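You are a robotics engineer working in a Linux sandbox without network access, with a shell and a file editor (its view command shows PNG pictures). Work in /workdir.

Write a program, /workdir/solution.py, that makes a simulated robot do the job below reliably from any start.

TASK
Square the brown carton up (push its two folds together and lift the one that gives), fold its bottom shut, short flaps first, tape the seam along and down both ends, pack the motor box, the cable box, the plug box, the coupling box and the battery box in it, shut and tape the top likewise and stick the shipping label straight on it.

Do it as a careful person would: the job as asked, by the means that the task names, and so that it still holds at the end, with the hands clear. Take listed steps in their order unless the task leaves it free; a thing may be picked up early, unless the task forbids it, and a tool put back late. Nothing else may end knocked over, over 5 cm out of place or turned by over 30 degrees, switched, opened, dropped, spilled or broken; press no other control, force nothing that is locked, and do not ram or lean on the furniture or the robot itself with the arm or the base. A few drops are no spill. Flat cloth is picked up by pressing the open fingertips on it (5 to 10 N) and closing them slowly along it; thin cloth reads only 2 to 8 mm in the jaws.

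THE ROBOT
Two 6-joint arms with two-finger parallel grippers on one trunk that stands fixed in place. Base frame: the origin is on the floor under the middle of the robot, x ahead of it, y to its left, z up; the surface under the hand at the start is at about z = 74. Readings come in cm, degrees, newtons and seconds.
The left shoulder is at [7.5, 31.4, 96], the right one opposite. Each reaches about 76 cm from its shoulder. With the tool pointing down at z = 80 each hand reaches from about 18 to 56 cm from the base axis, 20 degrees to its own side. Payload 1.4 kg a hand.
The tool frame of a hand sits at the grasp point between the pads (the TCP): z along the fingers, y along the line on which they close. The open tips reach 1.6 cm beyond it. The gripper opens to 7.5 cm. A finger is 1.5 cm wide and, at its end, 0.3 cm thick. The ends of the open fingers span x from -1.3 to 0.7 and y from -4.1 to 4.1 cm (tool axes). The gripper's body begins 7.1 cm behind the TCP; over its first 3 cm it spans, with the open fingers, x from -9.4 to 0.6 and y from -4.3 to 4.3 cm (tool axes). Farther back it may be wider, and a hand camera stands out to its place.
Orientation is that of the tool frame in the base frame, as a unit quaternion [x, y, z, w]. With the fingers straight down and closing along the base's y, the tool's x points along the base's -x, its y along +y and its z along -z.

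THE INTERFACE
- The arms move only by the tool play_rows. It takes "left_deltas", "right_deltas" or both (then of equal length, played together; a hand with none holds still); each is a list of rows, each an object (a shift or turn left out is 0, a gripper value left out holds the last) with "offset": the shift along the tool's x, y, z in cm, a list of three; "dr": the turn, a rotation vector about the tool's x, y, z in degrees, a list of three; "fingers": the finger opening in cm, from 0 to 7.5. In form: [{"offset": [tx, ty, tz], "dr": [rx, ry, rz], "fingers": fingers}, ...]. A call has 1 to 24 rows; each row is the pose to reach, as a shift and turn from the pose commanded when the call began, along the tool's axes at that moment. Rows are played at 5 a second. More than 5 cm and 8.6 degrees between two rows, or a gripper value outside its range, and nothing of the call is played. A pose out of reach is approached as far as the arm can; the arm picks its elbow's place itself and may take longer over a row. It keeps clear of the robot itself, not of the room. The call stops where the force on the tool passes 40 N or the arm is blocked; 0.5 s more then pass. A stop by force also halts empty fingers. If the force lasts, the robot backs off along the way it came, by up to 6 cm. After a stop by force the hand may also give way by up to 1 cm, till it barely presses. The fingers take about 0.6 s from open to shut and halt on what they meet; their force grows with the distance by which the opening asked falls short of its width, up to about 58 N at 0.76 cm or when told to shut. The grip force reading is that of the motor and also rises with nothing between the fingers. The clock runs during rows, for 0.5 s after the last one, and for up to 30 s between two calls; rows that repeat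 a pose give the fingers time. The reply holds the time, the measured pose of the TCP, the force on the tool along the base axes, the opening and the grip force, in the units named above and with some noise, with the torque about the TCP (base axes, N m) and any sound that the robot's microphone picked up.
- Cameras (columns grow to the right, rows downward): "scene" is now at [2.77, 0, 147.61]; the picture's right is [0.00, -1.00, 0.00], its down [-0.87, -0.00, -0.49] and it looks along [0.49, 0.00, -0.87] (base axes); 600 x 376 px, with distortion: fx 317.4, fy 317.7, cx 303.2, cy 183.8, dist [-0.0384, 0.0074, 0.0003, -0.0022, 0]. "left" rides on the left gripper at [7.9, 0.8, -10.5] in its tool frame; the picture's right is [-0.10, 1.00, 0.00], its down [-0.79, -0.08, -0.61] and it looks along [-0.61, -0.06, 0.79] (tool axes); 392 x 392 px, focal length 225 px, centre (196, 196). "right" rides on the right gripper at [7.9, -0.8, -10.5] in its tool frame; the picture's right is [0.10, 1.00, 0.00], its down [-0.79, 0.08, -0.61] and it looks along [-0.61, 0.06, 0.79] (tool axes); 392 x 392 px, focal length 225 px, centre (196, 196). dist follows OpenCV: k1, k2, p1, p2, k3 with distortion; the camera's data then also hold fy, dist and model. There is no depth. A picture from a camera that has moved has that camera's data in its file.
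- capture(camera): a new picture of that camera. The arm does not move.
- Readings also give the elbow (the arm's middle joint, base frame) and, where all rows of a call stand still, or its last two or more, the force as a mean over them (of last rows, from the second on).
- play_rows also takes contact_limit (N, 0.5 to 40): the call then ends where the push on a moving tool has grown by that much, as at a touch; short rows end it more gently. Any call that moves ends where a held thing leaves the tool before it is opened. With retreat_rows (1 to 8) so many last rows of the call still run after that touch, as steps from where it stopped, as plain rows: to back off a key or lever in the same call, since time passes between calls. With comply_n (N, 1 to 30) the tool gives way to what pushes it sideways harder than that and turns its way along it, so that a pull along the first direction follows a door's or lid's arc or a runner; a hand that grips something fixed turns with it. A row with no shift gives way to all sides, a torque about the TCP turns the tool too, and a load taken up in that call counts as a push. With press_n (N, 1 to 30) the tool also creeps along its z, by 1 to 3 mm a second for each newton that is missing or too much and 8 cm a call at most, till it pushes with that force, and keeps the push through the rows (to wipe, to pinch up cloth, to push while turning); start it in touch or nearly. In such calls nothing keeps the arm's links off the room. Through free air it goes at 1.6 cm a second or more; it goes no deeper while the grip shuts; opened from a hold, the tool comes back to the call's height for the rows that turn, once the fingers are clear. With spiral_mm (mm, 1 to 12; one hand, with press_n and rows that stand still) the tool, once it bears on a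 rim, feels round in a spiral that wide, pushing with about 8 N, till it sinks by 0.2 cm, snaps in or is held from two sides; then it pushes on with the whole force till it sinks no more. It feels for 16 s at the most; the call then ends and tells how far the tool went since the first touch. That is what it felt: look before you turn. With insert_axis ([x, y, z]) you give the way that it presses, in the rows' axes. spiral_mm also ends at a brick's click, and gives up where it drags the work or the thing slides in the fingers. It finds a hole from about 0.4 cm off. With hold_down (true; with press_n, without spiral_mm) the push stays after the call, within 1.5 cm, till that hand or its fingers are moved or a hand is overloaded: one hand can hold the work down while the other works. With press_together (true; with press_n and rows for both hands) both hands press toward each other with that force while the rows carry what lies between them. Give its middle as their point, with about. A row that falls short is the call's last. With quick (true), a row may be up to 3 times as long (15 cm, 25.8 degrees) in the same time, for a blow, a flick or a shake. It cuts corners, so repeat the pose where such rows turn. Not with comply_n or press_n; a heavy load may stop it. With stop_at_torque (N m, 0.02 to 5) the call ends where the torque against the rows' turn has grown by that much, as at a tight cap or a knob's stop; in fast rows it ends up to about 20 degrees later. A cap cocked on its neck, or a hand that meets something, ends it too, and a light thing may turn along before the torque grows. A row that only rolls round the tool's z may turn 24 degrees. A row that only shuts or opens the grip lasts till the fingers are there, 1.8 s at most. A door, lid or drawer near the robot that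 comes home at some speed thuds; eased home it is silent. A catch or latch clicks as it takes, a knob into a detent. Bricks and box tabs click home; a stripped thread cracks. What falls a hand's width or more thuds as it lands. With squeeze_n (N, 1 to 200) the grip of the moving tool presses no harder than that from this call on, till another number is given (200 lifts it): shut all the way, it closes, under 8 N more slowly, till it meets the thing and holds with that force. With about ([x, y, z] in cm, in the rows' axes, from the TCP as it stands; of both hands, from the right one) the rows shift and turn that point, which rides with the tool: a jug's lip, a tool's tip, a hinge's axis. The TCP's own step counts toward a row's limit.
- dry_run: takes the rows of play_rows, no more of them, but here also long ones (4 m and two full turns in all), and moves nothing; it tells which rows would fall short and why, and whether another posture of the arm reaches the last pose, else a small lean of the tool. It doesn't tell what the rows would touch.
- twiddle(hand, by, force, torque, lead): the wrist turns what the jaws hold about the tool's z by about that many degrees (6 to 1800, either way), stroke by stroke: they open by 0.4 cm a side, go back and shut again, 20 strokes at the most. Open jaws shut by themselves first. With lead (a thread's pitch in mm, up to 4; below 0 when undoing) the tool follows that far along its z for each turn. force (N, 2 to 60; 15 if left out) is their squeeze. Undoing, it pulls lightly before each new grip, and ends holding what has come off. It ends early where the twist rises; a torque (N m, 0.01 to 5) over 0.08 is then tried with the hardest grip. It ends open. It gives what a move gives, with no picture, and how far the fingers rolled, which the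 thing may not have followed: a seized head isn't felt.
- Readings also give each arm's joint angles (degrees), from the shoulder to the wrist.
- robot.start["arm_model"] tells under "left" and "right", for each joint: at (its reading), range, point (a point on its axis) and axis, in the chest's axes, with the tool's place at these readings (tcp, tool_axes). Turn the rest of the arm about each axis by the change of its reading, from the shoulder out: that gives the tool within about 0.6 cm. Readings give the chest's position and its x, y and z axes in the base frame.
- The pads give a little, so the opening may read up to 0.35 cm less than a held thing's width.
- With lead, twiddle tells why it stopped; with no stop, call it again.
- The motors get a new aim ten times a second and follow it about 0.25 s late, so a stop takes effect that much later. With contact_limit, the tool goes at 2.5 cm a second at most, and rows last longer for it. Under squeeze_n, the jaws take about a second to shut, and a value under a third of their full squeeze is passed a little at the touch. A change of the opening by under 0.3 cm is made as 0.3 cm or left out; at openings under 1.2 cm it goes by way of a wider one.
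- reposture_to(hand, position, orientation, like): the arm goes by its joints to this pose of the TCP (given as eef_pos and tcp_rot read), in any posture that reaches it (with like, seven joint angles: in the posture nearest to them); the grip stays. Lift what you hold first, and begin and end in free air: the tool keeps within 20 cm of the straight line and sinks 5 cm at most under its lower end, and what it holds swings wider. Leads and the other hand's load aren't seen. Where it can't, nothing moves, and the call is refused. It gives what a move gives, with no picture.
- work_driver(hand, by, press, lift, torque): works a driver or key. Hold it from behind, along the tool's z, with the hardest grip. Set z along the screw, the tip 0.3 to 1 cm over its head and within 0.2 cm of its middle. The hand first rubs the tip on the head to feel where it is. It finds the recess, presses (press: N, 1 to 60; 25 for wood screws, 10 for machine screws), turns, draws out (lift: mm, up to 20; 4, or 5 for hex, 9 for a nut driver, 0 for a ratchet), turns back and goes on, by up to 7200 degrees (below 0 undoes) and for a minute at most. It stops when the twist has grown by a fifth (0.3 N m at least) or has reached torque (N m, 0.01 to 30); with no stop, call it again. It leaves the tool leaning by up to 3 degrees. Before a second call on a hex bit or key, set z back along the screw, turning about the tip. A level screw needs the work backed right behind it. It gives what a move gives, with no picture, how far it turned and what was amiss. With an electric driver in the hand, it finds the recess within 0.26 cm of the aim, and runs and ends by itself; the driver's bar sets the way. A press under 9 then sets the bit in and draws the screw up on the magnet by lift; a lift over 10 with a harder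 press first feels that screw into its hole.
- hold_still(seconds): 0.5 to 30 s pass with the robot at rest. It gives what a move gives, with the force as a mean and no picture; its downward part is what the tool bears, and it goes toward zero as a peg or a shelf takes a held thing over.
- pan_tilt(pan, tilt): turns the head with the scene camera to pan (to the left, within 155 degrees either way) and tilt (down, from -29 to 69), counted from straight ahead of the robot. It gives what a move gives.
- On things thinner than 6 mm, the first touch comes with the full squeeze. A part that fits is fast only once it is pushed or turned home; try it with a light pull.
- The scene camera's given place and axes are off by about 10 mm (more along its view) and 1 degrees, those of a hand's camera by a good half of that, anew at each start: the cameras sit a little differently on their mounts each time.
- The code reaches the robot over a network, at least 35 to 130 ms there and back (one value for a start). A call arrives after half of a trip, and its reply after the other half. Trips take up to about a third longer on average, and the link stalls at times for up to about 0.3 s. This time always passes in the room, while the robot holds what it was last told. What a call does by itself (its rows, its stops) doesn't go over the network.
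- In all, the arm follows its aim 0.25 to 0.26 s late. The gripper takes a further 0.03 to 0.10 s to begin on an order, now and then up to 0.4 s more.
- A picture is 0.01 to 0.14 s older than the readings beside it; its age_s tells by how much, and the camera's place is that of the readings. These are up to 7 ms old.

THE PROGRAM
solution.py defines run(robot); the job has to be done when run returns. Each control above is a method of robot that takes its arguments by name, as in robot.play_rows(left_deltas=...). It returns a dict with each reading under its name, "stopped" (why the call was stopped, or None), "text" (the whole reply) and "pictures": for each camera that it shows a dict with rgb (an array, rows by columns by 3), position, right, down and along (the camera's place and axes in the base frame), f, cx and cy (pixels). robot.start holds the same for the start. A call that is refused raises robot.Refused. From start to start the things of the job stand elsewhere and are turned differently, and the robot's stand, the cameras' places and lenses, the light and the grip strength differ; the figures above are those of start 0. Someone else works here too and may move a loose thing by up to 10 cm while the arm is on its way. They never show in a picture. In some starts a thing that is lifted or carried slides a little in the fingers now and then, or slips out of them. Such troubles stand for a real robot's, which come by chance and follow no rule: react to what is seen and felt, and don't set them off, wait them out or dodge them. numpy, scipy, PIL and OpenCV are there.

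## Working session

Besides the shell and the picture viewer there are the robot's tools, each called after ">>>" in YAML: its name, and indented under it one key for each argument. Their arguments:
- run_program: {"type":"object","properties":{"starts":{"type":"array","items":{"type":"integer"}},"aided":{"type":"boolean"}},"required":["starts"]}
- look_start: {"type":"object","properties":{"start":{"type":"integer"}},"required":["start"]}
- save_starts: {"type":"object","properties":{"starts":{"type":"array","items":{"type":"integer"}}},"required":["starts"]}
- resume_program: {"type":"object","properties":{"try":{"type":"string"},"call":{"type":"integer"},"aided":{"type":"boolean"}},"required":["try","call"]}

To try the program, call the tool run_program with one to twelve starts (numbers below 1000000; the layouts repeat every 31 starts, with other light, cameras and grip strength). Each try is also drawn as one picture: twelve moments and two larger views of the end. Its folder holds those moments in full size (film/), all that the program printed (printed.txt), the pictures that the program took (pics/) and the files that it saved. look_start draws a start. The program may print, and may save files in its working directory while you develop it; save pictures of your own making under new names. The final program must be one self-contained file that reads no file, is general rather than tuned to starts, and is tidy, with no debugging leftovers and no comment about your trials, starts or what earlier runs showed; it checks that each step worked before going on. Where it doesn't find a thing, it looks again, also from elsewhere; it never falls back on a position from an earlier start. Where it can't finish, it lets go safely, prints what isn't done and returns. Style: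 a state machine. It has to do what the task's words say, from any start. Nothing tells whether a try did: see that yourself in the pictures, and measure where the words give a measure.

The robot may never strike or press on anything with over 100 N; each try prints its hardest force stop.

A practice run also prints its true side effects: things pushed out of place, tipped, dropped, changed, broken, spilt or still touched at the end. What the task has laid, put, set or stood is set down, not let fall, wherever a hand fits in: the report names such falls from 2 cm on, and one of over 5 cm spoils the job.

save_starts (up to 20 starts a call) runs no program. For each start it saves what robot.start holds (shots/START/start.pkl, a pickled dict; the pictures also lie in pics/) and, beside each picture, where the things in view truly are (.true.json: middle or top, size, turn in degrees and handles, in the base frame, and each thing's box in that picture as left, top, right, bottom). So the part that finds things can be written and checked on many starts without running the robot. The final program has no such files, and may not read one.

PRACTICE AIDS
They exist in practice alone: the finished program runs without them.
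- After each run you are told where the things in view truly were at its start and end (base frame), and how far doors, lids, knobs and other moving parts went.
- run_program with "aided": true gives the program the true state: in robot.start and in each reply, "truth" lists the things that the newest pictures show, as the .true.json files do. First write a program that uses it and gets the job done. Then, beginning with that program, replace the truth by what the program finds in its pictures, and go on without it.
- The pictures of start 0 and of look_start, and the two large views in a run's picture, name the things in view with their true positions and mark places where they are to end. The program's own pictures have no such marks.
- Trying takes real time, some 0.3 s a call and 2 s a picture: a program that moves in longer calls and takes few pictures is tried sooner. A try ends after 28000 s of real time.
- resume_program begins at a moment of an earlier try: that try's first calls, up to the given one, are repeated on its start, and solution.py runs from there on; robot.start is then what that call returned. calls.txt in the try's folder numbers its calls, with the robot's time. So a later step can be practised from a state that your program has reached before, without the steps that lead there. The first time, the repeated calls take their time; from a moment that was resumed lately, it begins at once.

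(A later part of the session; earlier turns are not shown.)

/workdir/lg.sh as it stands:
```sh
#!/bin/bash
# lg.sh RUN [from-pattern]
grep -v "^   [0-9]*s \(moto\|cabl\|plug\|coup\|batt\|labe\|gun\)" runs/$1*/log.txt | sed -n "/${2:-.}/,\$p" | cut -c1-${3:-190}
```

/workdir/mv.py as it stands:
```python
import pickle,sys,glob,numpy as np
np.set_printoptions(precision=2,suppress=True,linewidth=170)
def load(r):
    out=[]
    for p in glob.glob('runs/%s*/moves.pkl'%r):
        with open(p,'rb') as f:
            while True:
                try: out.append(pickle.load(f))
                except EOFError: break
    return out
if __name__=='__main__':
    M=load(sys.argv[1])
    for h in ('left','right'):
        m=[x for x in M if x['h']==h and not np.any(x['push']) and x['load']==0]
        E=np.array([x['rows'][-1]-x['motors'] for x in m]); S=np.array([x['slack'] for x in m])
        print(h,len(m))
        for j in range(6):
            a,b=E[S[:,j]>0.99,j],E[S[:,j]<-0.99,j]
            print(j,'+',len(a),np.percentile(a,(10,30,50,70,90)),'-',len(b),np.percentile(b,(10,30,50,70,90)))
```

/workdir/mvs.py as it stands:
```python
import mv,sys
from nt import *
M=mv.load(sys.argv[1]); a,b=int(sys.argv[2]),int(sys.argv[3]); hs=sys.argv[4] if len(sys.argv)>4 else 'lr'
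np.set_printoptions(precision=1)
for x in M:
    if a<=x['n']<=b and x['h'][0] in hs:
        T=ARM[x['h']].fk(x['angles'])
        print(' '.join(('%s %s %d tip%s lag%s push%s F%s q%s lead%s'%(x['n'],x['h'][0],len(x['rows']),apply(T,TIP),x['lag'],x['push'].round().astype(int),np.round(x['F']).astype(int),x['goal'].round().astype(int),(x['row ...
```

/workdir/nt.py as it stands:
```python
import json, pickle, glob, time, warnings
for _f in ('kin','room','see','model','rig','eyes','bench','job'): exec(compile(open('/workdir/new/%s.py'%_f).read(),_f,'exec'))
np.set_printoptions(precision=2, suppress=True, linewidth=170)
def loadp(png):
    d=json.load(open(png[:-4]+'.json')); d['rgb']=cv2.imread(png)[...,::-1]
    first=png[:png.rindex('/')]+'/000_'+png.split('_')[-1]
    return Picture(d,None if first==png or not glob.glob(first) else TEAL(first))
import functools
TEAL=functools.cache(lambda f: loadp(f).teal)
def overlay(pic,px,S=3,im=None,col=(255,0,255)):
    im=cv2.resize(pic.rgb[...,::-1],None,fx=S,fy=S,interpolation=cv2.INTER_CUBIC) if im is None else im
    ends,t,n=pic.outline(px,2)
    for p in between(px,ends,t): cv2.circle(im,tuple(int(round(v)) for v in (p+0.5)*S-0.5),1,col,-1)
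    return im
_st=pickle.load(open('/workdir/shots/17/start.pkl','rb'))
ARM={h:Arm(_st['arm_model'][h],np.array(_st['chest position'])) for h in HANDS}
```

>>> run_program:
  starts: [66,71,72,73,74,75,76,77,79,80,81]

```text
start 66: the program ran to its end; ended at 330 s after 218 calls; force stops 0; side effects: none; picture: runs/143_start66/film.png
truly, at the start (base frame, cm): brown carton middle [48.9, -4.8, 74.2], turned -104.0 degrees; motor box middle [52.5, 30.9, 76.1], turned -37.0 degrees; brown carton inside top [44.6, -3.7, 82.8], turned -104.0 degrees; cable box middle [71.6, 4.0, 75.8], turned 166.0 degrees; plug box middle [71.5, 19.3, 75.6], turned -166.0 degrees; coupling box middle [43.9, 15.3, 76.0], turned -162.0 degrees; battery box middle [60.0, 20.5, 75.3], turned -16.0 degrees; brown carton back bottom flap middle [35.5, -18.9, 75.2], turned to 0.0 degrees (shut 90.0, open 0.0); brown carton back wall middle [44.6, -21.2, 75.2], turned to 178.0 degrees (shut 90.0, open 0.0); brown carton front bottom flap middle [39.8, -2.4, 74.2], turned to 0.0 degrees (shut 90.0, open 0.0); brown carton left bottom flap middle [41.0, 0.9, 74.9], turned to 0.0 degrees (shut 90.0, open 0.0); brown carton back top flap middle [53.7, -23.6, 75.2], turned to 0.0 degrees (shut 90.0, open 0.0); brown carton left wall middle [49.7, -1.4, 74.9], turned to 2.0 degrees (shut 90.0, open 0.0); brown carton front top flap middle [58.0, -7.1, 74.2], turned to 0.0 degrees (shut 90.0, open 0.0); brown carton left top flap middle [58.5, -3.6, 74.9], turned to 0.0 degrees (shut 90.0, open 0.0); red tape gun middle [50.0, -44.0, 76.9], turned 1.0 degrees
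truly, at the end (base frame, cm): motor box middle [47.3, 46.6, 76.1], turned -8.0 degrees; brown carton inside top [44.6, -3.7, 82.8], turned -104.0 degrees; cable box middle [64.3, 8.6, 75.8], turned 156.0 degrees; plug box middle [58.7, 38.8, 75.6], turned -140.0 degrees; coupling box middle [37.4, 39.0, 76.0], turned -74.0 degrees; battery box middle [53.7, 33.3, 75.3], turned -86.0 degrees; shipping label middle [78.3, -35.9, 81.5], turned -92.0 degrees; red tape gun middle [43.7, -54.4, 76.9], turned 35.0 degrees; brown carton back bottom flap middle [35.5, -18.9, 75.2], turned to 0.0 degrees (shut 90.0, open 0.0); brown carton back wall middle [44.6, -21.2, 75.2], turned to 178.0 degrees (shut 90.0, open 0.0)
truly, parts that move: brown carton back bottom flap turns from 90 (shut) to 0 (open) degrees: 0 at the start, 0 to 0 on the way, 0 at the end; brown carton back wall turns from 90 (shut) to 0 (open) degrees: 178 at the start, 178 to 178 on the way, 178 at the end; brown carton front bottom flap turns from 90 (shut) to 0 (open) degrees: 0 at the start, 0 to 0 on the way, 0 at the end; brown carton left bottom flap turns from 90 (shut) to 0 (open) degrees: 0 at the start, 0 to 0 on the way, 0 at the end; brown carton back top flap turns from 90 (shut) to 0 (open) degrees: 0 at the start, 0 to 0 on the way, 0 at the end; brown carton left wall turns from 90 (shut) to 0 (open) degrees: 2 at the start, 2 to 2 on the way, 2 at the end; brown carton front top flap turns from 90 (shut) to 0 (open) degrees: 0 at the start, 0 to 0 on the way, 0 at the end; brown carton left top flap turns from 90 (shut) to 0 (open) degrees: 0 at the start, 0 to 0 on the way, 0 at the end
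1/1 calibrate; 57/96 survey; 61/100 stage_gun; 84/129 clear; 102/156 clear; 122/183 clear; 145/214 clear; 156/235 clear; 174/263 clear; 185/283 clear; 197/306 clear; Could not make room for the carton: the cable box cannot be got at.
205/318 clear; Could not make room for the carton: the cable box cannot be got at.
212/325 clear; Could not make room for the carton: the cable box cannot be got at.
218/330 clear;

start 71: the program ran to its end; ended at 1235 s after 668 calls; force stops 0; side effects: none; picture: runs/143_start71/film.png
truly, at the start (base frame, cm): motor box middle [27.6, 24.0, 76.1], turned 82.0 degrees; brown carton inside top [34.3, -4.3, 82.8], turned -119.0 degrees; cable box middle [55.2, 19.6, 75.8], turned 166.0 degrees; plug box middle [48.9, 30.2, 75.6], turned 75.0 degrees; coupling box middle [21.8, 11.8, 76.0], turned -151.0 degrees; battery box middle [59.1, 7.3, 75.3], turned 163.0 degrees; shipping label middle [61.0, -43.6, 81.5], turned -56.0 degrees; brown carton back wall middle [29.8, -21.3, 75.2], turned to 178.0 degrees (shut 90.0, open 0.0); brown carton back bottom flap middle [21.7, -16.7, 75.2], turned to 0.0 degrees (shut 90.0, open 0.0); brown carton back top flap middle [38.0, -25.9, 75.2], turned to 0.0 degrees (shut 90.0, open 0.0); brown carton front bottom flap middle [30.0, -1.9, 74.2], turned to 0.0 degrees (shut 90.0, open 0.0); brown carton left wall middle [39.9, -3.5, 74.9], turned to 2.0 degrees (shut 90.0, open 0.0); brown carton left bottom flap middle [32.0, 1.0, 74.9], turned to 0.0 degrees (shut 90.0, open 0.0); brown carton front top flap middle [46.3, -11.1, 74.2], turned to 0.0 degrees (shut 90.0, open 0.0); brown carton left top flap middle [47.7, -7.9, 74.9], turned to 0.0 degrees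 (shut 90.0, open 0.0); red tape gun middle [36.1, -48.9, 76.9], turned 14.0 degrees
truly, at the end (base frame, cm): brown carton middle [52.1, -4.7, 79.2], turned -157.0 degrees; shipping label middle [50.1, -0.2, 84.5], turned -67.0 degrees; red tape gun middle [35.9, -49.0, 76.9], turned 15.0 degrees; label feeder middle [63.1, -42.1, 77.7], turned -56.0 degrees
truly, parts that move: brown carton back wall turns from 90 (shut) to 0 (open) degrees: 178 at the start, 45 to 178 on the way, 92.3 at the end; brown carton back bottom flap turns from 90 (shut) to 0 (open) degrees: 0 at the start, -0.9 to 90.2 on the way, 90 at the end; brown carton back top flap turns from 90 (shut) to 0 (open) degrees: 0 at the start, -0.3 to 90.3 on the way, 89.7 at the end; brown carton front bottom flap turns from 90 (shut) to 0 (open) degrees: 0 at the start, -1 to 90.4 on the way, 90 at the end; brown carton left wall turns from 90 (shut) to 0 (open) degrees: 2 at the start, 2 to 135 on the way, 87.7 at the end; brown carton left bottom flap turns from 90 (shut) to 0 (open) degrees: 0 at the start, 0 to 158.9 on the way, 89.7 at the end; brown carton front top flap turns from 90 (shut) to 0 (open) degrees: 0 at the start, -0.1 to 90.3 on the way, 90.1 at the end; brown carton left top flap turns from 90 (shut) to 0 (open) degrees: 0 at the start, -1.5 to 121.4 on the way, 89.9 at the end
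1/1 calibrate; 57/96 survey; 61/100 stage_gun; 79/126 clear; 100/156 clear; 123/186 clear; 140/211 clear; 157/238 clear; 160/242 slide; 172/266 clear; 175/271 square; 187/302 turn_over; 203/336 bottom_short; 206/341 true_up; 222/373 bottom_short; 234/402 bottom_long; 255/455 tape_bottom; 308/570 turn_upright; 329/622 pack;    !! call 336 stopped: stopped in row 6 (left hand): the held thing left the tool; the commanded pose is now the measured one
Could not pack the boxes: a move was cut short (stopped in row 6 (left hand): the held thing left the tool; the commanded pose is now the measured one).
347/645 pack; Could not pack the boxes: the motor has slid in the fingers.
374/684 pack; 398/722 pack; 425/763 pack; 448/801 pack; 473/840 pack; 492/874 top_short; 506/904 top_long; 527/951 tape_top; 595/1093 label; 634/1174 rub_label; 651/1211 return_gun; The carton is packed, taped and labelled.

start 72: the program ran to its end; ended at 1173 s after 635 calls; force stops 0; side effects: none; picture: runs/143_start72/film.png
truly, at the start (base frame, cm): brown carton middle [43.5, 1.1, 74.2], turned -99.0 degrees; motor box middle [25.6, 27.8, 76.1], turned 68.0 degrees; brown carton inside top [39.1, 1.8, 82.8], turned -99.0 degrees; cable box middle [36.1, 22.6, 75.8], turned 99.0 degrees; plug box middle [57.3, 27.0, 75.6], turned -152.0 degrees; coupling box middle [44.8, 23.0, 76.0], turned -169.0 degrees; battery box middle [58.3, 17.6, 75.3], turned -46.0 degrees; shipping label middle [67.0, -37.1, 81.5], turned -120.0 degrees; brown carton back bottom flap middle [31.7, -14.2, 75.2], turned to 0.0 degrees (shut 90.0, open 0.0); brown carton front bottom flap middle [34.3, 2.6, 74.2], turned to 0.0 degrees (shut 90.0, open 0.0); brown carton left bottom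 flap middle [35.2, 6.0, 74.9], turned to 0.0 degrees (shut 90.0, open 0.0); brown carton back wall middle [41.0, -15.7, 75.2], turned to 178.0 degrees (shut 90.0, open 0.0); brown carton left wall middle [44.1, 4.6, 74.9], turned to 2.0 degrees (shut 90.0, open 0.0); brown carton back top flap middle [50.2, -17.1, 75.2], turned to 0.0 degrees (shut 90.0, open 0.0); brown carton front top flap middle [52.8, -0.3, 74.2], turned to 0.0 degrees (shut 90.0, open 0.0); brown carton left top flap middle [53.0, 3.2, 74.9], turned to 0.0 degrees (shut 90.0, open 0.0)
truly, at the end (base frame, cm): brown carton middle [51.9, -5.2, 79.2], turned -157.0 degrees; shipping label middle [49.8, -0.8, 84.5], turned -68.0 degrees; red tape gun middle [36.1, -35.3, 76.9], turned -4.0 degrees
truly, parts that move: brown carton back bottom flap turns from 90 (shut) to 0 (open) degrees: 0 at the start, 0 to 90.4 on the way, 90 at the end; brown carton front bottom flap turns from 90 (shut) to 0 (open) degrees: 0 at the start, 0 to 90.3 on the way, 90 at the end; brown carton left bottom flap turns from 90 (shut) to 0 (open) degrees: 0 at the start, 0 to 156.1 on the way, 89.7 at the end; brown carton back wall turns from 90 (shut) to 0 (open) degrees: 178 at the start, 45 to 178 on the way, 91.8 at the end; brown carton left wall turns from 90 (shut) to 0 (open) degrees: 2 at the start, 2 to 135 on the way, 88.2 at the end; brown carton back top flap turns from 90 (shut) to 0 (open) degrees: 0 at the start, 0 to 90.3 on the way, 90.1 at the end; brown carton front top flap turns from 90 (shut) to 0 (open) degrees: 0 at the start, -0.2 to 90.3 on the way, 90.1 at the end; brown carton left top flap turns from 90 (shut) to 0 (open) degrees: 0 at the start, -6.2 to 125.7 on the way, 89.9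 at the end
1/1 calibrate; 57/93 survey; 61/97 stage_gun; 82/124 clear; 98/150 clear; 120/182 clear; 140/211 clear; 143/217 slide; 149/229 clear; 152/234 square; 164/265 turn_over; 178/297 bottom_short; 189/324 bottom_long; 229/409 tape_bottom; 284/524 turn_upright; 305/576 pack; 330/614 pack;    !! call 341 stopped: stopped in row 1 (left hand): the held thing left the tool; the commanded pose is now the measured one
Could not pack the boxes: a move was cut short (stopped in row 1 (left hand): the held thing left the tool; the commanded pose is now the measured one).
352/643 pack; 372/674 pack; 397/713 pack; 422/756 pack; 441/789 top_short; 451/815 top_long; 473/862 tape_top; 551/1020 label; 593/1104 rub_label; 610/1141 return_gun; The carton is packed, taped and labelled.

start 73: the program ran to its end; ended at 1323 s after 686 calls; force stops 1, the hardest at 40 N; side effects: none; picture: runs/143_start73/film.png
truly, at the start (base frame, cm): brown carton middle [49.0, 3.5, 74.2], turned -90.0 degrees; motor box middle [43.1, 30.8, 76.1], turned 77.0 degrees; brown carton inside top [44.5, 3.5, 82.8], turned -90.0 degrees; cable box middle [73.9, 13.3, 75.8], turned -131.0 degrees; plug box middle [59.4, 20.9, 75.6], turned -10.0 degrees; coupling box middle [56.0, 30.2, 76.0], turned -1.0 degrees; battery box middle [65.2, 37.6, 75.3], turned -89.0 degrees; shipping label middle [74.5, -38.0, 81.5], turned -90.0 degrees; brown carton back bottom flap middle [39.6, -13.5, 75.2], turned to 0.0 degrees (shut 90.0, open 0.0); brown carton front bottom flap middle [39.6, 3.5, 74.2], turned to 0.0 degrees (shut 90.0, open 0.0); brown carton left bottom flap middle [40.0, 7.0, 74.9], turned to 0.0 degrees (shut 90.0, open 0.0); brown carton back wall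 middle [49.0, -13.5, 75.2], turned to 178.0 degrees (shut 90.0, open 0.0); brown carton left wall middle [49.0, 7.0, 74.9], turned to 2.0 degrees (shut 90.0, open 0.0); brown carton back top flap middle [58.4, -13.5, 75.2], turned to 0.0 degrees (shut 90.0, open 0.0); brown carton front top flap middle [58.4, 3.5, 74.2], turned to 0.0 degrees (shut 90.0, open 0.0); brown carton left top flap middle [58.0, 7.0, 74.9], turned to 0.0 degrees (shut 90.0, open 0.0)
truly, at the end (base frame, cm): brown carton middle [51.8, -5.2, 79.2], turned -159.0 degrees; shipping label middle [49.6, -0.5, 84.5], turned -68.0 degrees; red tape gun middle [50.2, -40.7, 76.9], turned 10.0 degrees
truly, parts that move: brown carton back bottom flap turns from 90 (shut) to 0 (open) degrees: 0 at the start, 0 to 90.4 on the way, 90 at the end; brown carton front bottom flap turns from 90 (shut) to 0 (open) degrees: 0 at the start, 0 to 90.4 on the way, 90 at the end; brown carton left bottom flap turns from 90 (shut) to 0 (open) degrees: 0 at the start, -0.7 to 157.4 on the way, 89.7 at the end; brown carton back wall turns from 90 (shut) to 0 (open) degrees: 178 at the start, 45 to 178 on the way, 91.9 at the end; brown carton left wall turns from 90 (shut) to 0 (open) degrees: 2 at the start, 2 to 135 on the way, 88.1 at the end; brown carton back top flap turns from 90 (shut) to 0 (open) degrees: 0 at the start, -0.6 to 90.3 on the way, 90.1 at the end; brown carton front top flap turns from 90 (shut) to 0 (open) degrees: 0 at the start, 0 to 90.3 on the way, 90.1 at the end; brown carton left top flap turns from 90 (shut) to 0 (open) degrees: 0 at the start, 0 to 122.5 on the way, 89.8 at the end
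1/1 calibrate; 57/105 survey; 61/109 stage_gun; 81/137 clear; 98/161 clear; 121/196 clear; 144/229 clear; 156/252 clear; 183/296 clear; 186/300 slide; 193/315 clear; 196/320 square; 211/356 turn_over; 226/390 bottom_short; 229/396 true_up; 245/428 bottom_short; 259/460 bottom_long; 298/548 tape_bottom; 351/666 turn_upright; 372/720 pack; 393/754 pack; 420/800 pack; 441/837 pack; 467/881 pack; 490/921 top_short; 501/949 top_long; 522/998 tape_top; 592/1146 label;    !! call 616 stopped: stopped in row 3 (right hand): the force on the tool passed its limit at 40 N (the readings are from after the stop); the commanded pose is now the measured one
Could not stick the label on: a move was cut short (stopped in row 3 (right hand): the force on the tool passed its limit at 40 N (the readings are from after the stop); the commanded pose is now the measured one).
624/1210 label; 650/1257 rub_label; 664/1292 return_gun; The carton is packed, taped and labelled.

start 74: the program ran to its end; ended at 1306 s after 695 calls; force stops 0; side effects: none; picture: runs/143_start74/film.png
truly, at the start (base frame, cm): motor box middle [29.8, 21.2, 76.1], turned 109.0 degrees; brown carton inside top [42.9, 1.4, 82.8], turned -119.0 degrees; cable box middle [51.8, 40.9, 75.8], turned -149.0 degrees; plug box middle [59.8, 19.5, 75.6], turned 107.0 degrees; coupling box middle [27.5, 34.6, 76.0], turned -130.0 degrees; battery box middle [46.9, 20.3, 75.3], turned -175.0 degrees; shipping label middle [70.2, -45.3, 81.5], turned -110.0 degrees; brown carton back bottom flap middle [30.3, -11.0, 75.2], turned to 0.0 degrees (shut 90.0, open 0.0); brown carton back wall middle [38.5, -15.6, 75.2], turned to 178.0 degrees (shut 90.0, open 0.0); brown carton front bottom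 flap middle [38.6, 3.8, 74.2], turned to 0.0 degrees (shut 90.0, open 0.0); brown carton back top flap middle [46.7, -20.1, 75.2], turned to 0.0 degrees (shut 90.0, open 0.0); brown carton left bottom flap middle [40.6, 6.7, 74.9], turned to 0.0 degrees (shut 90.0, open 0.0); brown carton left wall middle [48.5, 2.3, 74.9], turned to 2.0 degrees (shut 90.0, open 0.0); brown carton front top flap middle [55.0, -5.3, 74.2], turned to 0.0 degrees (shut 90.0, open 0.0); brown carton left top flap middle [56.3, -2.1, 74.9], turned to 0.0 degrees (shut 90.0, open 0.0); red tape gun middle [40.5, -40.0, 76.9], turned 8.0 degrees
truly, at the end (base frame, cm): brown carton middle [51.5, -4.9, 79.2], turned -157.0 degrees; shipping label middle [49.1, -0.9, 84.5], turned -68.0 degrees; red tape gun middle [40.8, -40.1, 76.9], turned 7.0 degrees
truly, parts that move: brown carton back bottom flap turns from 90 (shut) to 0 (open) degrees: 0 at the start, 0 to 90.4 on the way, 90 at the end; brown carton back wall turns from 90 (shut) to 0 (open) degrees: 178 at the start, 45 to 178 on the way, 89.5 at the end; brown carton front bottom flap turns from 90 (shut) to 0 (open) degrees: 0 at the start, 0 to 90.4 on the way, 90 at the end; brown carton back top flap turns from 90 (shut) to 0 (open) degrees: 0 at the start, -1.4 to 90.3 on the way, 89.5 at the end; brown carton left bottom flap turns from 90 (shut) to 0 (open) degrees: 0 at the start, 0 to 154.6 on the way, 89.7 at the end; brown carton left wall turns from 90 (shut) to 0 (open) degrees: 2 at the start, 2 to 135 on the way, 90.5 at the end; brown carton front top flap turns from 90 (shut) to 0 (open) degrees: 0 at the start, -0.1 to 90.3 on the way, 90.1 at the end; brown carton left top flap turns from 90 (shut)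 to 0 (open) degrees: 0 at the start, -6.8 to 120.9 on the way, 89.9 at the end
1/1 calibrate; 56/92 survey; 60/96 stage_gun; 80/123 clear; 98/150 clear; 115/176 clear; 132/204 clear; 135/208 slide; 146/228 clear; 149/233 square; 163/265 turn_over; 178/298 bottom_short; 189/325 bottom_long; 225/405 tape_bottom; Could not tape the bottom: there is no tape down the near end.
287/528 tape_bottom; 366/687 turn_upright; 385/736 pack; 409/771 pack; 436/814 pack; 467/859 pack; 484/885 pack; 506/919 pack; 526/953 top_short; 536/980 top_long; 559/1028 tape_top; 625/1166 label; 664/1249 rub_label; 678/1283 return_gun; The carton is packed, taped and labelled.

start 75: the program ran to its end; ended at 1085 s after 561 calls; force stops 0; side effects: none; picture: runs/143_start75/film.png
truly, at the start (base frame, cm): brown carton middle [39.0, 13.5, 74.2], turned -90.0 degrees; motor box middle [27.1, 41.7, 76.1], turned 21.0 degrees; brown carton inside top [34.5, 13.5, 82.8], turned -90.0 degrees; cable box middle [45.8, 52.0, 75.8], turned -6.0 degrees; plug box middle [46.2, 39.2, 75.6], turned 86.0 degrees; coupling box middle [56.3, 46.4, 76.0], turned 130.0 degrees; battery box middle [60.3, 4.9, 75.3], turned -59.0 degrees; shipping label middle [64.5, -28.0, 81.5], turned -90.0 degrees; brown carton back bottom flap middle [29.6, -3.5, 75.2], turned to 0.0 degrees (shut 90.0, open 0.0); brown carton back wall middle [39.0, -3.5, 75.2], turned to 178.0 degrees (shut 90.0, open 0.0); brown carton front bottom flap middle [29.6, 13.5, 74.2], turned to 0.0 degrees (shut 90.0, open 0.0); brown carton left bottom flap middle [30.0, 17.0, 74.9], turned to 0.0 degrees (shut 90.0, open 0.0); brown carton left wall middle [39.0, 17.0, 74.9], turned to 2.0 degrees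 (shut 90.0, open 0.0); brown carton back top flap middle [48.4, -3.5, 75.2], turned to 0.0 degrees (shut 90.0, open 0.0); brown carton front top flap middle [48.4, 13.5, 74.2], turned to 0.0 degrees (shut 90.0, open 0.0); brown carton left top flap middle [48.0, 17.0, 74.9], turned to 0.0 degrees (shut 90.0, open 0.0)
truly, at the end (base frame, cm): brown carton middle [51.5, -5.4, 79.2], turned -160.0 degrees; shipping label middle [50.0, -0.7, 84.5], turned -72.0 degrees; red tape gun middle [40.7, -30.6, 76.9], turned 10.0 degrees
truly, parts that move: brown carton back bottom flap turns from 90 (shut) to 0 (open) degrees: 0 at the start, 0 to 90.2 on the way, 90 at the end; brown carton back wall turns from 90 (shut) to 0 (open) degrees: 178 at the start, 45 to 178 on the way, 89.1 at the end; brown carton front bottom flap turns from 90 (shut) to 0 (open) degrees: 0 at the start, 0 to 90.4 on the way, 90 at the end; brown carton left bottom flap turns from 90 (shut) to 0 (open) degrees: 0 at the start, 0 to 158.5 on the way, 89.7 at the end; brown carton left wall turns from 90 (shut) to 0 (open) degrees: 2 at the start, 2 to 135 on the way, 90.9 at the end; brown carton back top flap turns from 90 (shut) to 0 (open) degrees: 0 at the start, -0.7 to 90.3 on the way, 90.1 at the end; brown carton front top flap turns from 90 (shut) to 0 (open) degrees: 0 at the start, -0.2 to 90.3 on the way, 90.1 at the end; brown carton left top flap turns from 90 (shut) to 0 (open) degrees: 0 at the start, 0 to 121 on the way, 89.9 at the end
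1/1 calibrate; 58/103 survey; 62/106 stage_gun; 82/134 clear; 102/165 clear; 105/170 slide; 113/186 clear; 116/191 square; 128/222 turn_over; 144/257 bottom_short; 157/285 bottom_long; 192/364 tape_bottom; 248/481 turn_upright; 269/532 pack; 292/567 pack; 318/609 pack; 341/648 pack; 362/683 pack; 383/718 top_short; 396/748 top_long; 418/796 tape_top; 488/943 label; 528/1024 rub_label; 542/1058 return_gun; The carton is packed, taped and labelled.

start 76: the program ran to its end; ended at 1270 s after 651 calls; force stops 1, the hardest at 44 N; side effects: none; picture: runs/143_start76/film.png
truly, at the start (base frame, cm): brown carton middle [44.0, 8.5, 74.2], turned -90.0 degrees; motor box middle [33.0, 41.0, 76.1], turned 28.0 degrees; brown carton inside top [39.5, 8.5, 82.8], turned -90.0 degrees; cable box middle [51.2, 40.8, 75.8], turned 23.0 degrees; plug box middle [66.5, 15.9, 75.6], turned -107.0 degrees; coupling box middle [63.8, 25.2, 76.0], turned 169.0 degrees; battery box middle [40.3, 31.1, 75.3], turned 9.0 degrees; shipping label middle [69.5, -33.0, 81.5], turned -90.0 degrees; brown carton back bottom flap middle [34.6, -8.5, 75.2], turned to 0.0 degrees (shut 90.0, open 0.0); brown carton front bottom flap middle [34.6, 8.5, 74.2], turned to 0.0 degrees (shut 90.0, open 0.0); brown carton back wall middle [44.0, -8.5, 75.2], turned to 178.0 degrees (shut 90.0, open 0.0); brown carton left bottom flap middle [35.0, 12.0, 74.9], turned to 0.0 degrees (shut 90.0, open 0.0); brown carton left wall middle [44.0, 12.0, 74.9], turned to 2.0 degrees (shut 90.0, open 0.0); brown carton back top flap middle [53.4, -8.5, 75.2], turned to 0.0 degrees (shut 90.0, open 0.0); brown carton left top flap middle [53.0, 12.0, 74.9], turned to 0.0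 degrees (shut 90.0, open 0.0); brown carton front top flap middle [53.4, 8.5, 74.2], turned to 0.0 degrees (shut 90.0, open 0.0)
truly, at the end (base frame, cm): brown carton middle [40.3, -9.5, 79.2], turned 147.0 degrees; plug box middle [53.0, -1.5, 76.3], turned 147.0 degrees; battery box middle [49.4, -9.8, 76.0], turned 57.0 degrees; shipping label middle [69.5, -33.0, 81.5], turned -90.0 degrees; red tape gun middle [40.2, -45.7, 76.9], turned 36.0 degrees
truly, parts that move: brown carton back bottom flap turns from 90 (shut) to 0 (open) degrees: 0 at the start, 0 to 90.5 on the way, 90 at the end; brown carton front bottom flap turns from 90 (shut) to 0 (open) degrees: 0 at the start, 0 to 90.5 on the way, 90 at the end; brown carton back wall turns from 90 (shut) to 0 (open) degrees: 178 at the start, 45 to 178 on the way, 89.6 at the end; brown carton left bottom flap turns from 90 (shut) to 0 (open) degrees: 0 at the start, 0 to 159.2 on the way, 89.7 at the end; brown carton left wall turns from 90 (shut) to 0 (open) degrees: 2 at the start, 2 to 135 on the way, 90.4 at the end; brown carton back top flap turns from 90 (shut) to 0 (open) degrees: 0 at the start, 0 to 90.3 on the way, 90.3 at the end; brown carton left top flap turns from 90 (shut) to 0 (open) degrees: 0 at the start, 0 to 120.6 on the way, 90 at the end; brown carton front top flap turns from 90 (shut) to 0 (open) degrees: 0 at the start, -0.1 to 90.3 on the way, 90.2 at the end
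1/1 calibrate; 58/100 survey; 62/104 stage_gun; 81/131 clear; 100/155 clear; 121/184 clear; 128/201 clear; 131/207 slide; 140/222 clear; 143/228 square; 155/260 turn_over; 168/292 bottom_short; 179/320 bottom_long; 213/401 tape_bottom; Could not tape the bottom: the tape does not cover the whole seam.
266/510 tape_bottom; 330/648 turn_upright; 351/702 pack; 371/734 pack; 396/776 pack; 423/821 pack; 451/863 pack; 469/897 top_short; Could not fold the top's short flaps: the near flap does not give.
   !! call 479 stopped: stopped in row 2 (left hand): the force on the tool passed its limit at 44 N (the readings are from after the stop); the commanded pose is now the measured one
487/935 top_short; 508/982 top_long; 532/1033 tape_top; Could not tape the top: the tape does not cover the whole seam.
598/1168 tape_top; Could not tape the top: the tape does not cover the whole seam.
651/1270 tape_top;

start 77: the program ran to its end; ended at 1277 s after 668 calls; force stops 0; side effects: none; picture: runs/143_start77/film.png
truly, at the start (base frame, cm): brown carton middle [38.4, -3.0, 74.2], turned -76.0 degrees; motor box middle [24.6, 34.9, 76.1], turned 162.0 degrees; brown carton inside top [34.1, -4.1, 82.8], turned -76.0 degrees; cable box middle [32.8, 19.5, 75.8], turned -93.0 degrees; plug box middle [45.9, 22.4, 75.6], turned 143.0 degrees; coupling box middle [46.0, 34.4, 76.0], turned -7.0 degrees; battery box middle [55.3, 23.7, 75.3], turned -63.0 degrees; shipping label middle [64.8, -32.1, 81.5], turned -87.0 degrees; brown carton left bottom flap middle [28.8, -1.8, 74.9], turned to 0.0 degrees (shut 90.0, open 0.0); brown carton front bottom flap middle [29.3, -5.3, 74.2], turned to 0.0 degrees (shut 90.0, open 0.0); brown carton left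 wall middle [37.5, 0.4, 74.9], turned to 2.0 degrees (shut 90.0, open 0.0); brown carton back bottom flap middle [33.5, -21.8, 75.2], turned to 0.0 degrees (shut 90.0, open 0.0); brown carton back wall middle [42.6, -19.4, 75.2], turned to 178.0 degrees (shut 90.0, open 0.0); brown carton left top flap middle [46.2, 2.7, 74.9], turned to 0.0 degrees (shut 90.0, open 0.0); brown carton front top flap middle [47.5, -0.6, 74.2], turned to 0.0 degrees (shut 90.0, open 0.0); brown carton back top flap middle [51.7, -17.1, 75.2], turned to 0.0 degrees (shut 90.0, open 0.0)
truly, at the end (base frame, cm): brown carton middle [52.2, -4.9, 79.2], turned -155.0 degrees; shipping label middle [49.9, -0.7, 84.5], turned -67.0 degrees; red tape gun middle [36.8, -42.5, 76.9], turned 2.0 degrees
truly, parts that move: brown carton left bottom flap turns from 90 (shut) to 0 (open) degrees: 0 at the start, 0 to 155.9 on the way, 89.7 at the end; brown carton front bottom flap turns from 90 (shut) to 0 (open) degrees: 0 at the start, -1.5 to 90.3 on the way, 90 at the end; brown carton left wall turns from 90 (shut) to 0 (open) degrees: 2 at the start, 2 to 135 on the way, 87.7 at the end; brown carton back bottom flap turns from 90 (shut) to 0 (open) degrees: 0 at the start, -1.5 to 90.3 on the way, 90 at the end; brown carton back wall turns from 90 (shut) to 0 (open) degrees: 178 at the start, 45 to 178 on the way, 92.3 at the end; brown carton left top flap turns from 90 (shut) to 0 (open) degrees: 0 at the start, 0 to 122.3 on the way, 89.9 at the end; brown carton front top flap turns from 90 (shut) to 0 (open) degrees: 0 at the start, 0 to 90.3 on the way, 90.1 at the end; brown carton back top flap turns from 90 (shut) to 0 (open) degrees: 0 at the start, -0.6 to 90.3 on the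 way, 90 at the end
1/1 calibrate; 57/99 survey; 61/104 stage_gun; 80/130 clear; 96/154 clear; 115/182 clear; 118/187 slide; 127/203 clear; 130/208 square; 146/244 turn_over; 161/278 bottom_short; 173/307 bottom_long; 195/362 tape_bottom;    !! call 206 stopped: stopped in row 24 (right hand): the arm was blocked; the commanded pose is now the measured one
Could not tape the bottom: a move was cut short (stopped in row 24 (right hand): the arm was blocked; the commanded pose is now the measured one).
229/422 tape_bottom;    !! call 250 short {'left': (array([42., 11.,  0., 96., 38., 98., 10.]), array([38.5,  2.6, 98.4]))}
Could not tape the bottom: a move was cut short (out of reach).
270/496 tape_bottom; 328/612 turn_upright; 347/664 pack; 364/686 pack; 390/727 pack; 417/771 pack; 435/805 pack; 456/842 pack; 474/871 pack; 501/914 top_short; 512/944 top_long; 533/990 tape_top; 596/1131 label; 631/1210 rub_label; 648/1249 return_gun; The carton is packed, taped and labelled.

start 79: the program ran to its end; ended at 1230 s after 647 calls; force stops 0; side effects: none; picture: runs/143_start79/film.png
truly, at the start (base frame, cm): motor box middle [26.4, 36.3, 76.1], turned -177.0 degrees; brown carton inside top [34.5, 8.5, 82.8], turned -90.0 degrees; cable box middle [61.4, 12.4, 75.8], turned 146.0 degrees; plug box middle [38.8, 33.5, 75.6], turned -85.0 degrees; coupling box middle [60.5, 40.1, 76.0], turned -95.0 degrees; battery box middle [65.4, 28.4, 75.3], turned -27.0 degrees; shipping label middle [64.5, -33.0, 81.5], turned -90.0 degrees; brown carton back bottom flap middle [29.6, -8.5, 75.2], turned to 0.0 degrees (shut 90.0, open 0.0); brown carton back wall middle [39.0, -8.5, 75.2], turned to 178.0 degrees (shut 90.0, open 0.0); brown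 carton front bottom flap middle [29.6, 8.5, 74.2], turned to 0.0 degrees (shut 90.0, open 0.0); brown carton left bottom flap middle [30.0, 12.0, 74.9], turned to 0.0 degrees (shut 90.0, open 0.0); brown carton left wall middle [39.0, 12.0, 74.9], turned to 2.0 degrees (shut 90.0, open 0.0); brown carton back top flap middle [48.4, -8.5, 75.2], turned to 0.0 degrees (shut 90.0, open 0.0); brown carton left top flap middle [48.0, 12.0, 74.9], turned to 0.0 degrees (shut 90.0, open 0.0); brown carton front top flap middle [48.4, 8.5, 74.2], turned to 0.0 degrees (shut 90.0, open 0.0); red tape gun middle [40.4, -35.6, 76.9], turned 10.0 degrees
truly, at the end (base frame, cm): brown carton middle [52.0, -5.2, 79.2], turned -159.0 degrees; shipping label middle [49.7, -0.9, 84.5], turned -69.0 degrees; red tape gun middle [40.6, -35.6, 76.9], turned 11.0 degrees
truly, parts that move: brown carton back bottom flap turns from 90 (shut) to 0 (open) degrees: 0 at the start, 0 to 90.3 on the way, 90 at the end; brown carton back wall turns from 90 (shut) to 0 (open) degrees: 178 at the start, 45 to 178 on the way, 92 at the end; brown carton front bottom flap turns from 90 (shut) to 0 (open) degrees: 0 at the start, 0 to 90.4 on the way, 90 at the end; brown carton left bottom flap turns from 90 (shut) to 0 (open) degrees: 0 at the start, -0.5 to 159.3 on the way, 89.7 at the end; brown carton left wall turns from 90 (shut) to 0 (open) degrees: 2 at the start, 2 to 135 on the way, 88 at the end; brown carton back top flap turns from 90 (shut) to 0 (open) degrees: 0 at the start, -0.1 to 90.3 on the way, 90.1 at the end; brown carton left top flap turns from 90 (shut) to 0 (open) degrees: 0 at the start, 0 to 122.8 on the way, 89.9 at the end; brown carton front top flap turns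 from 90 (shut) to 0 (open) degrees: 0 at the start, -0.2 to 90.3 on the way, 90.1 at the end
1/1 calibrate; 56/103 survey; 60/108 stage_gun; 78/135 clear; 101/167 clear; 119/196 clear; 122/201 slide; 131/217 clear; 134/223 square; 149/258 turn_over; 166/293 bottom_short; 169/299 true_up; 188/335 bottom_short; 201/366 bottom_long; 241/452 tape_bottom; 298/572 turn_upright; 320/626 pack; 340/659 pack; Could not pack the boxes: the fingers have missed the cable.
358/685 pack; 383/722 pack; 405/762 pack; 432/805 pack; 458/846 top_short; 470/875 top_long; 499/930 tape_top; 570/1080 label; 611/1164 rub_label; 625/1199 return_gun; The carton is packed, taped and labelled.

start 80: the program ran to its end; ended at 1173 s after 621 calls; force stops 0; side effects: none; picture: runs/143_start80/film.png
truly, at the start (base frame, cm): brown carton middle [49.3, 11.1, 74.2], turned -78.0 degrees; motor box middle [53.1, 29.3, 76.1], turned -9.0 degrees; brown carton inside top [45.0, 10.2, 82.8], turned -78.0 degrees; cable box middle [37.4, 37.7, 75.8], turned -29.0 degrees; plug box middle [66.4, 28.6, 75.6], turned -153.0 degrees; coupling box middle [49.6, 47.4, 76.0], turned 116.0 degrees; battery box middle [72.5, 11.2, 75.3], turned -177.0 degrees; shipping label middle [76.5, -23.4, 81.5], turned -94.0 degrees; brown carton left bottom flap middle [39.8, 12.7, 74.9], turned to 0.0 degrees (shut 90.0, open 0.0); brown carton back bottom flap middle [43.7, -7.4, 75.2], turned to 0.0 degrees (shut 90.0, open 0.0); brown carton front bottom flap middle [40.2, 9.2, 74.2], turned to 0.0 degrees (shut 90.0, open 0.0); brown carton left wall middle [48.6, 14.6, 74.9], turned to 2.0 degrees (shut 90.0, open 0.0); brown carton back wall middle [52.8, -5.5, 75.2], turned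 to 178.0 degrees (shut 90.0, open 0.0); brown carton left top flap middle [57.4, 16.4, 74.9], turned to 0.0 degrees (shut 90.0, open 0.0); red tape gun middle [45.5, -30.7, 76.9], turned 31.0 degrees; brown carton front top flap middle [58.5, 13.1, 74.2], turned to 0.0 degrees (shut 90.0, open 0.0)
truly, at the end (base frame, cm): brown carton middle [51.5, -5.0, 79.2], turned -157.0 degrees; shipping label middle [76.5, -23.4, 81.5], turned -94.0 degrees; red tape gun middle [46.3, -46.3, 76.9], turned 45.0 degrees
truly, parts that move: brown carton left bottom flap turns from 90 (shut) to 0 (open) degrees: 0 at the start, 0 to 158.3 on the way, 89.7 at the end; brown carton back bottom flap turns from 90 (shut) to 0 (open) degrees: 0 at the start, -1 to 90.3 on the way, 90 at the end; brown carton front bottom flap turns from 90 (shut) to 0 (open) degrees: 0 at the start, -0.7 to 90.3 on the way, 90 at the end; brown carton left wall turns from 90 (shut) to 0 (open) degrees: 2 at the start, 2 to 135 on the way, 91.2 at the end; brown carton back wall turns from 90 (shut) to 0 (open) degrees: 178 at the start, 45 to 178 on the way, 88.8 at the end; brown carton left top flap turns from 90 (shut) to 0 (open) degrees: 0 at the start, -1 to 122.4 on the way, 89.9 at the end; brown carton front top flap turns from 90 (shut) to 0 (open) degrees: 0 at the start, 0 to 90.3 on the way, 90.1 at the end; brown carton back top flap turns from 90 (shut) to 0 (open) degrees: 0 at the start, 0 to 90.3 on the way, 89.8 at the end
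1/1 calibrate; 57/100 survey; 61/104 stage_gun; 81/133 clear; 103/162 clear; 125/192 clear; 135/210 clear; 155/244 clear; 158/249 slide; 166/267 clear; 169/272 square; 182/304 turn_over; 200/341 bottom_short; 212/370 bottom_long; 243/447 tape_bottom; 298/563 turn_upright; 320/616 pack; 341/651 pack; 367/693 pack; 393/734 pack; 417/774 pack; 442/817 top_short; 453/844 top_long; 476/893 tape_top; 542/1035 label; Could not stick the label on: the label is no longer where it was.
566/1089 label; Could not stick the label on: the label is no longer where it was.
593/1135 label; Could not stick the label on: the label is no longer where it was.
608/1155 label; Could not stick the label on: the label is no longer where it was.
621/1173 label;

start 81: the program ran to its end; ended at 534 s after 298 calls; force stops 0; side effects: none; picture: runs/143_start81/film.png
truly, at the start (base frame, cm): brown carton middle [44.2, 6.2, 74.2], turned -90.0 degrees; motor box middle [31.7, 36.4, 76.1], turned 72.0 degrees; brown carton inside top [39.7, 6.2, 82.8], turned -90.0 degrees; cable box middle [50.4, 37.9, 75.8], turned 0.0 degrees; plug box middle [66.1, 8.4, 75.6], turned -172.0 degrees; coupling box middle [56.5, 24.6, 76.0], turned -72.0 degrees; battery box middle [64.4, 30.5, 75.3], turned -82.0 degrees; brown carton back bottom flap middle [34.7, -10.7, 75.2], turned to 0.0 degrees (shut 90.0, open 0.0); brown carton front bottom flap middle [34.8, 6.2, 74.2], turned to 0.0 degrees (shut 90.0, open 0.0); brown carton left bottom flap middle [35.2, 9.8, 74.9], turned to 0.0 degrees (shut 90.0, open 0.0); brown carton back wall middle [44.1, -10.8, 75.2], turned to 178.0 degrees (shut 90.0, open 0.0); brown carton left wall middle [44.2, 9.7, 74.9], turned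 to 2.0 degrees (shut 90.0, open 0.0); brown carton back top flap middle [53.5, -10.9, 75.2], turned to 0.0 degrees (shut 90.0, open 0.0); brown carton front top flap middle [53.6, 6.1, 74.2], turned to 0.0 degrees (shut 90.0, open 0.0); brown carton left top flap middle [53.2, 9.7, 74.9], turned to 0.0 degrees (shut 90.0, open 0.0)
truly, at the end (base frame, cm): brown carton middle [49.3, 5.1, 91.5], turned -90.0 degrees; motor box middle [31.7, 36.4, 76.1], turned 72.0 degrees; cable box middle [50.4, 37.9, 75.8], turned 0.0 degrees; plug box middle [36.7, 50.8, 75.6], turned -146.0 degrees; coupling box middle [56.5, 24.6, 76.0], turned -72.0 degrees; battery box middle [53.9, 49.9, 75.3], turned -67.0 degrees; shipping label middle [72.1, -34.6, 81.5], turned -55.0 degrees; red tape gun middle [46.6, -45.3, 76.9], turned 46.0 degrees; brown carton left top flap middle [40.2, 16.7, 82.8], turned to 1.3 degrees (shut 90.0, open 0.0)
truly, parts that move: brown carton back bottom flap turns from 90 (shut) to 0 (open) degrees: 0 at the start, 0 to 1.2 on the way, 1.2 at the end; brown carton front bottom flap turns from 90 (shut) to 0 (open) degrees: 0 at the start, 0 to 0.5 on the way, 0.5 at the end; brown carton left bottom flap turns from 90 (shut) to 0 (open) degrees: 0 at the start, 0 to 0 on the way, 0 at the end; brown carton back wall turns from 90 (shut) to 0 (open) degrees: 178 at the start, 45 to 178 on the way, 92.8 at the end; brown carton left wall turns from 90 (shut) to 0 (open) degrees: 2 at the start, 2 to 135 on the way, 87 at the end; brown carton back top flap turns from 90 (shut) to 0 (open) degrees: 0 at the start, 0 to 7.5 on the way, 0.7 at the end; brown carton front top flap turns from 90 (shut) to 0 (open) degrees: 0 at the start, 0 to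 6.6 on the way, 1.6 at the end; brown carton left top flap turns from 90 (shut) to 0 (open) degrees: 0 at the start, 0 to 2.2 on the way, 1.3 at the end
1/1 calibrate; 58/103 survey; 62/107 stage_gun; 89/140 clear; 111/166 clear; 132/198 clear; 135/201 slide; 147/219 clear; 150/224 square; 166/259 turn_over; 182/294 bottom_short; Could not fold the bottom's short flaps: the near flap does not give.
210/356 bottom_short; Could not fold the bottom's short flaps: the near flap does not give.
240/415 bottom_short; Could not fold the bottom's short flaps: the near flap does not give.
269/474 bottom_short; Could not fold the bottom's short flaps: the near flap does not give.
298/534 bottom_short;
```

```bash
cd /workdir && ./lg.sh 143_start81 "square" 200 | head -50; python3 mvs.py 143_start81 166 182 | cut -c1-170; cat sight.py | head -30
```

```text
[150 t=224] square cpu14
   151s carton [42  0  2  1]  q0.98
   165s carton [42  5  1 86]  q0.79
[166 t=259] turn_over cpu15
   167s carton [42  5  1 86]  q0.78
[182 t=294] bottom_short cpu16
   184s carton [ 54   3 -99  87   0   1  16  12]  q0.65
   185s carton [ 54   3 -99  86   1   1  17  13]  q0.64
   197s carton [ 43   0 -90  89   3   1   6  15]  q0.54
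Could not fold the bottom's short flaps: the near flap does not give.
[210 t=356] bottom_short cpu20
   211s carton [ 45   6 -95  88   4   5   7  15]  q0.61
   212s carton [ 45   6 -95  88   6   4   7  15]  q0.61
   226s carton [ 42   1 -89  89   9   4   4  17]  q0.56
Could not fold the bottom's short flaps: the near flap does not give.
[240 t=415] bottom_short cpu25
   241s carton [ 44   7 -93  89  10   5   7  22]  q0.64
   242s carton [ 44   7 -94  89  12   6   7  23]  q0.64
   258s carton [ 42   1 -90  88  15   7   5  24]  q0.58
Could not fold the bottom's short flaps: the near flap does not give.
[269 t=474] bottom_short cpu30
   270s carton [ 44   6 -95  89  16  11   7  24]  q0.69
   271s carton [ 44   6 -95  89  16  13   7  25]  q0.69
   287s carton [ 42   1 -90  88  19  15   5  25]  q0.63
Could not fold the bottom's short flaps: the near flap does not give.
[298 t=534] bottom_short cpu35
168 l 16 tip[39. 18.8 86. ] lag[0. -0.2 0. ] push[0 0 0] F[5 1 -1] q[ 2 -1 150 -16 61 13] lead[0 -1 1 -1 -1 1]
168 r 16 tip[42.3 -11.4 86.2] lag[-0.1 0. -0.2] push[0 0 0] F[0 -2 3] q[18 8 147 -33 73 20] lead[0 1 1 -2 -1 1]
170 l 3 tip[38.7 17.3 82.9] lag[-0.3 -0.2 -0.1] push[0 0 0] F[0 1 4] q[ 6 7 152 -28 63 15] lead[0 1 0 -2 1 1]
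170 r 3 tip[42.1 -10. 83. ] lag[-0.2 -0. -0.4] push[0 0 0] F[0 -2 3] q[21 16 148 -43 76 21] lead[0 1 1 -2 1 1]
171 l 2 tip[39. 17.5 83. ] lag[-0. -0.1 0. ] push[0 0 0] F[-1 -1 4] q[ 6 7 152 -28 63 15] lead[-1 1 0 -1 1 1]
171 r 2 tip[42.7 -9.9 83.6] lag[0.4 0. 0.3] push[0 0 0] F[1 -1 4] q[21 16 148 -43 76 21] lead[0 1 1 -1 0 1]
172 r 2 tip[42.6 -9.7 83.5] lag[0.2 0.2 0.2] push[0 0 0] F[1 -1 3] q[21 16 148 -43 76 21] lead[0 1 1 1 -1 1]
173 r 2 tip[42.2 -9.8 83.2] lag[-0.2 0.1 -0.2] push[0 0 0] F[5 1 -4] q[21 16 148 -43 76 21] lead[0 -1 1 1 -1 -1]
175 l 34 tip[41.4 11.6 95.2] lag[-0.3 -0.3 -0.4] push[0 -8 0] F[0 8 -5] q[17 -6 130 6 72 23] lead[2 -2 -2 -2 -5 3]
175 r 34 tip[44.7 -12.6 95.4] lag[-0.2 0. -0.6] push[0 8 0] F[0 -6 -4] q[14 -3 131 -6 70 18] lead[1 -1 -2 0 -8 1]
178 l 35 tip[43.4 11.6 92.8] lag[1.5 -0.2 2. ] push[0 -8 0] F[-5 7 4] q[16 0 135 -6 71 22] lead[2 1 -1 0 -8 1]
178 r 35 tip[45.9 -12.4 92.3] lag[1.3 0.2 1.7] push[0 8 0] F[-5 -7 1] q[15 3 140 -22 71 18] lead[1 1 -1 0 -8 1]
180 l 6 tip[42.1 15.8 90.8] lag[0.1 -0. 0.1] push[0 0 0] F[7 -2 0] q[ 8 -2 137 -3 65 16] lead[-1 -1 1 1 -2 -1]
180 r 6 tip[44.8 -16.6 90.6] lag[0.2 0. 0. ] push[0 0 0] F[6 2 -3] q[ 7 2 141 -19 65 14] lead[-1 -1 1 1 -1 -1]
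"""python3 sight.py RUN call[:name] ... -> view/a.png with the estimate overlaid"""
from nt import *
import sys
def records(path):
    out=[]
    with open(path,'rb') as f:
        while True:
            try: out.append(pickle.load(f))
            except EOFError: return out
def get(run,n,name=None):
    d=glob.glob('/workdir/runs/%s*'%run)[0]
    R=[r for r in records(d+'/sights.pkl') if r[0]==n and name in (None,r[1])]
    calls=[l.split() for l in open(d+'/calls.txt')]
    caps=[int(c[0]) for c in calls if len(c)>3 and c[3]=='capture']
    fs=sorted(f for f in glob.glob(d+'/pics/*.png') if not f.split('/')[-1].startswith('000'))
    pic=loadp(fs[caps.index(n)-len(caps)]); 
    if R: pic.T=R[-1][3]
    return pic,R
def shapes(r,name):
    _,_,ok,T,stance,carton,place=r[:7]
    if name=='carton': return lying_blocks(carton) if stance=='lying' else standing_blocks(carton,stance)
    if name not in place: return []
    P=place[name]
    return red_parts(P) if name=='gun' else [block(P,LABEL)] if name=='label' else [block(P,BOXES[name][0])]
PAL={'table':(120,120,0),'grey':(200,200,200),'brown':(60,100,150),'tape':(90,180,230),'orange':(0,120,255),'yellow':(0,255,255),'green':(0,200,0),'blue':(255,0,0),'red':(0,0,255),'dark':(40,40,40)}
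def classes(pic):
    im=np.zeros(pic.rgb.shape,np.uint8)
    for k,c in PAL.items(): im[pic.colour[k]]=c
    return im
if __name__=='__main__':
```

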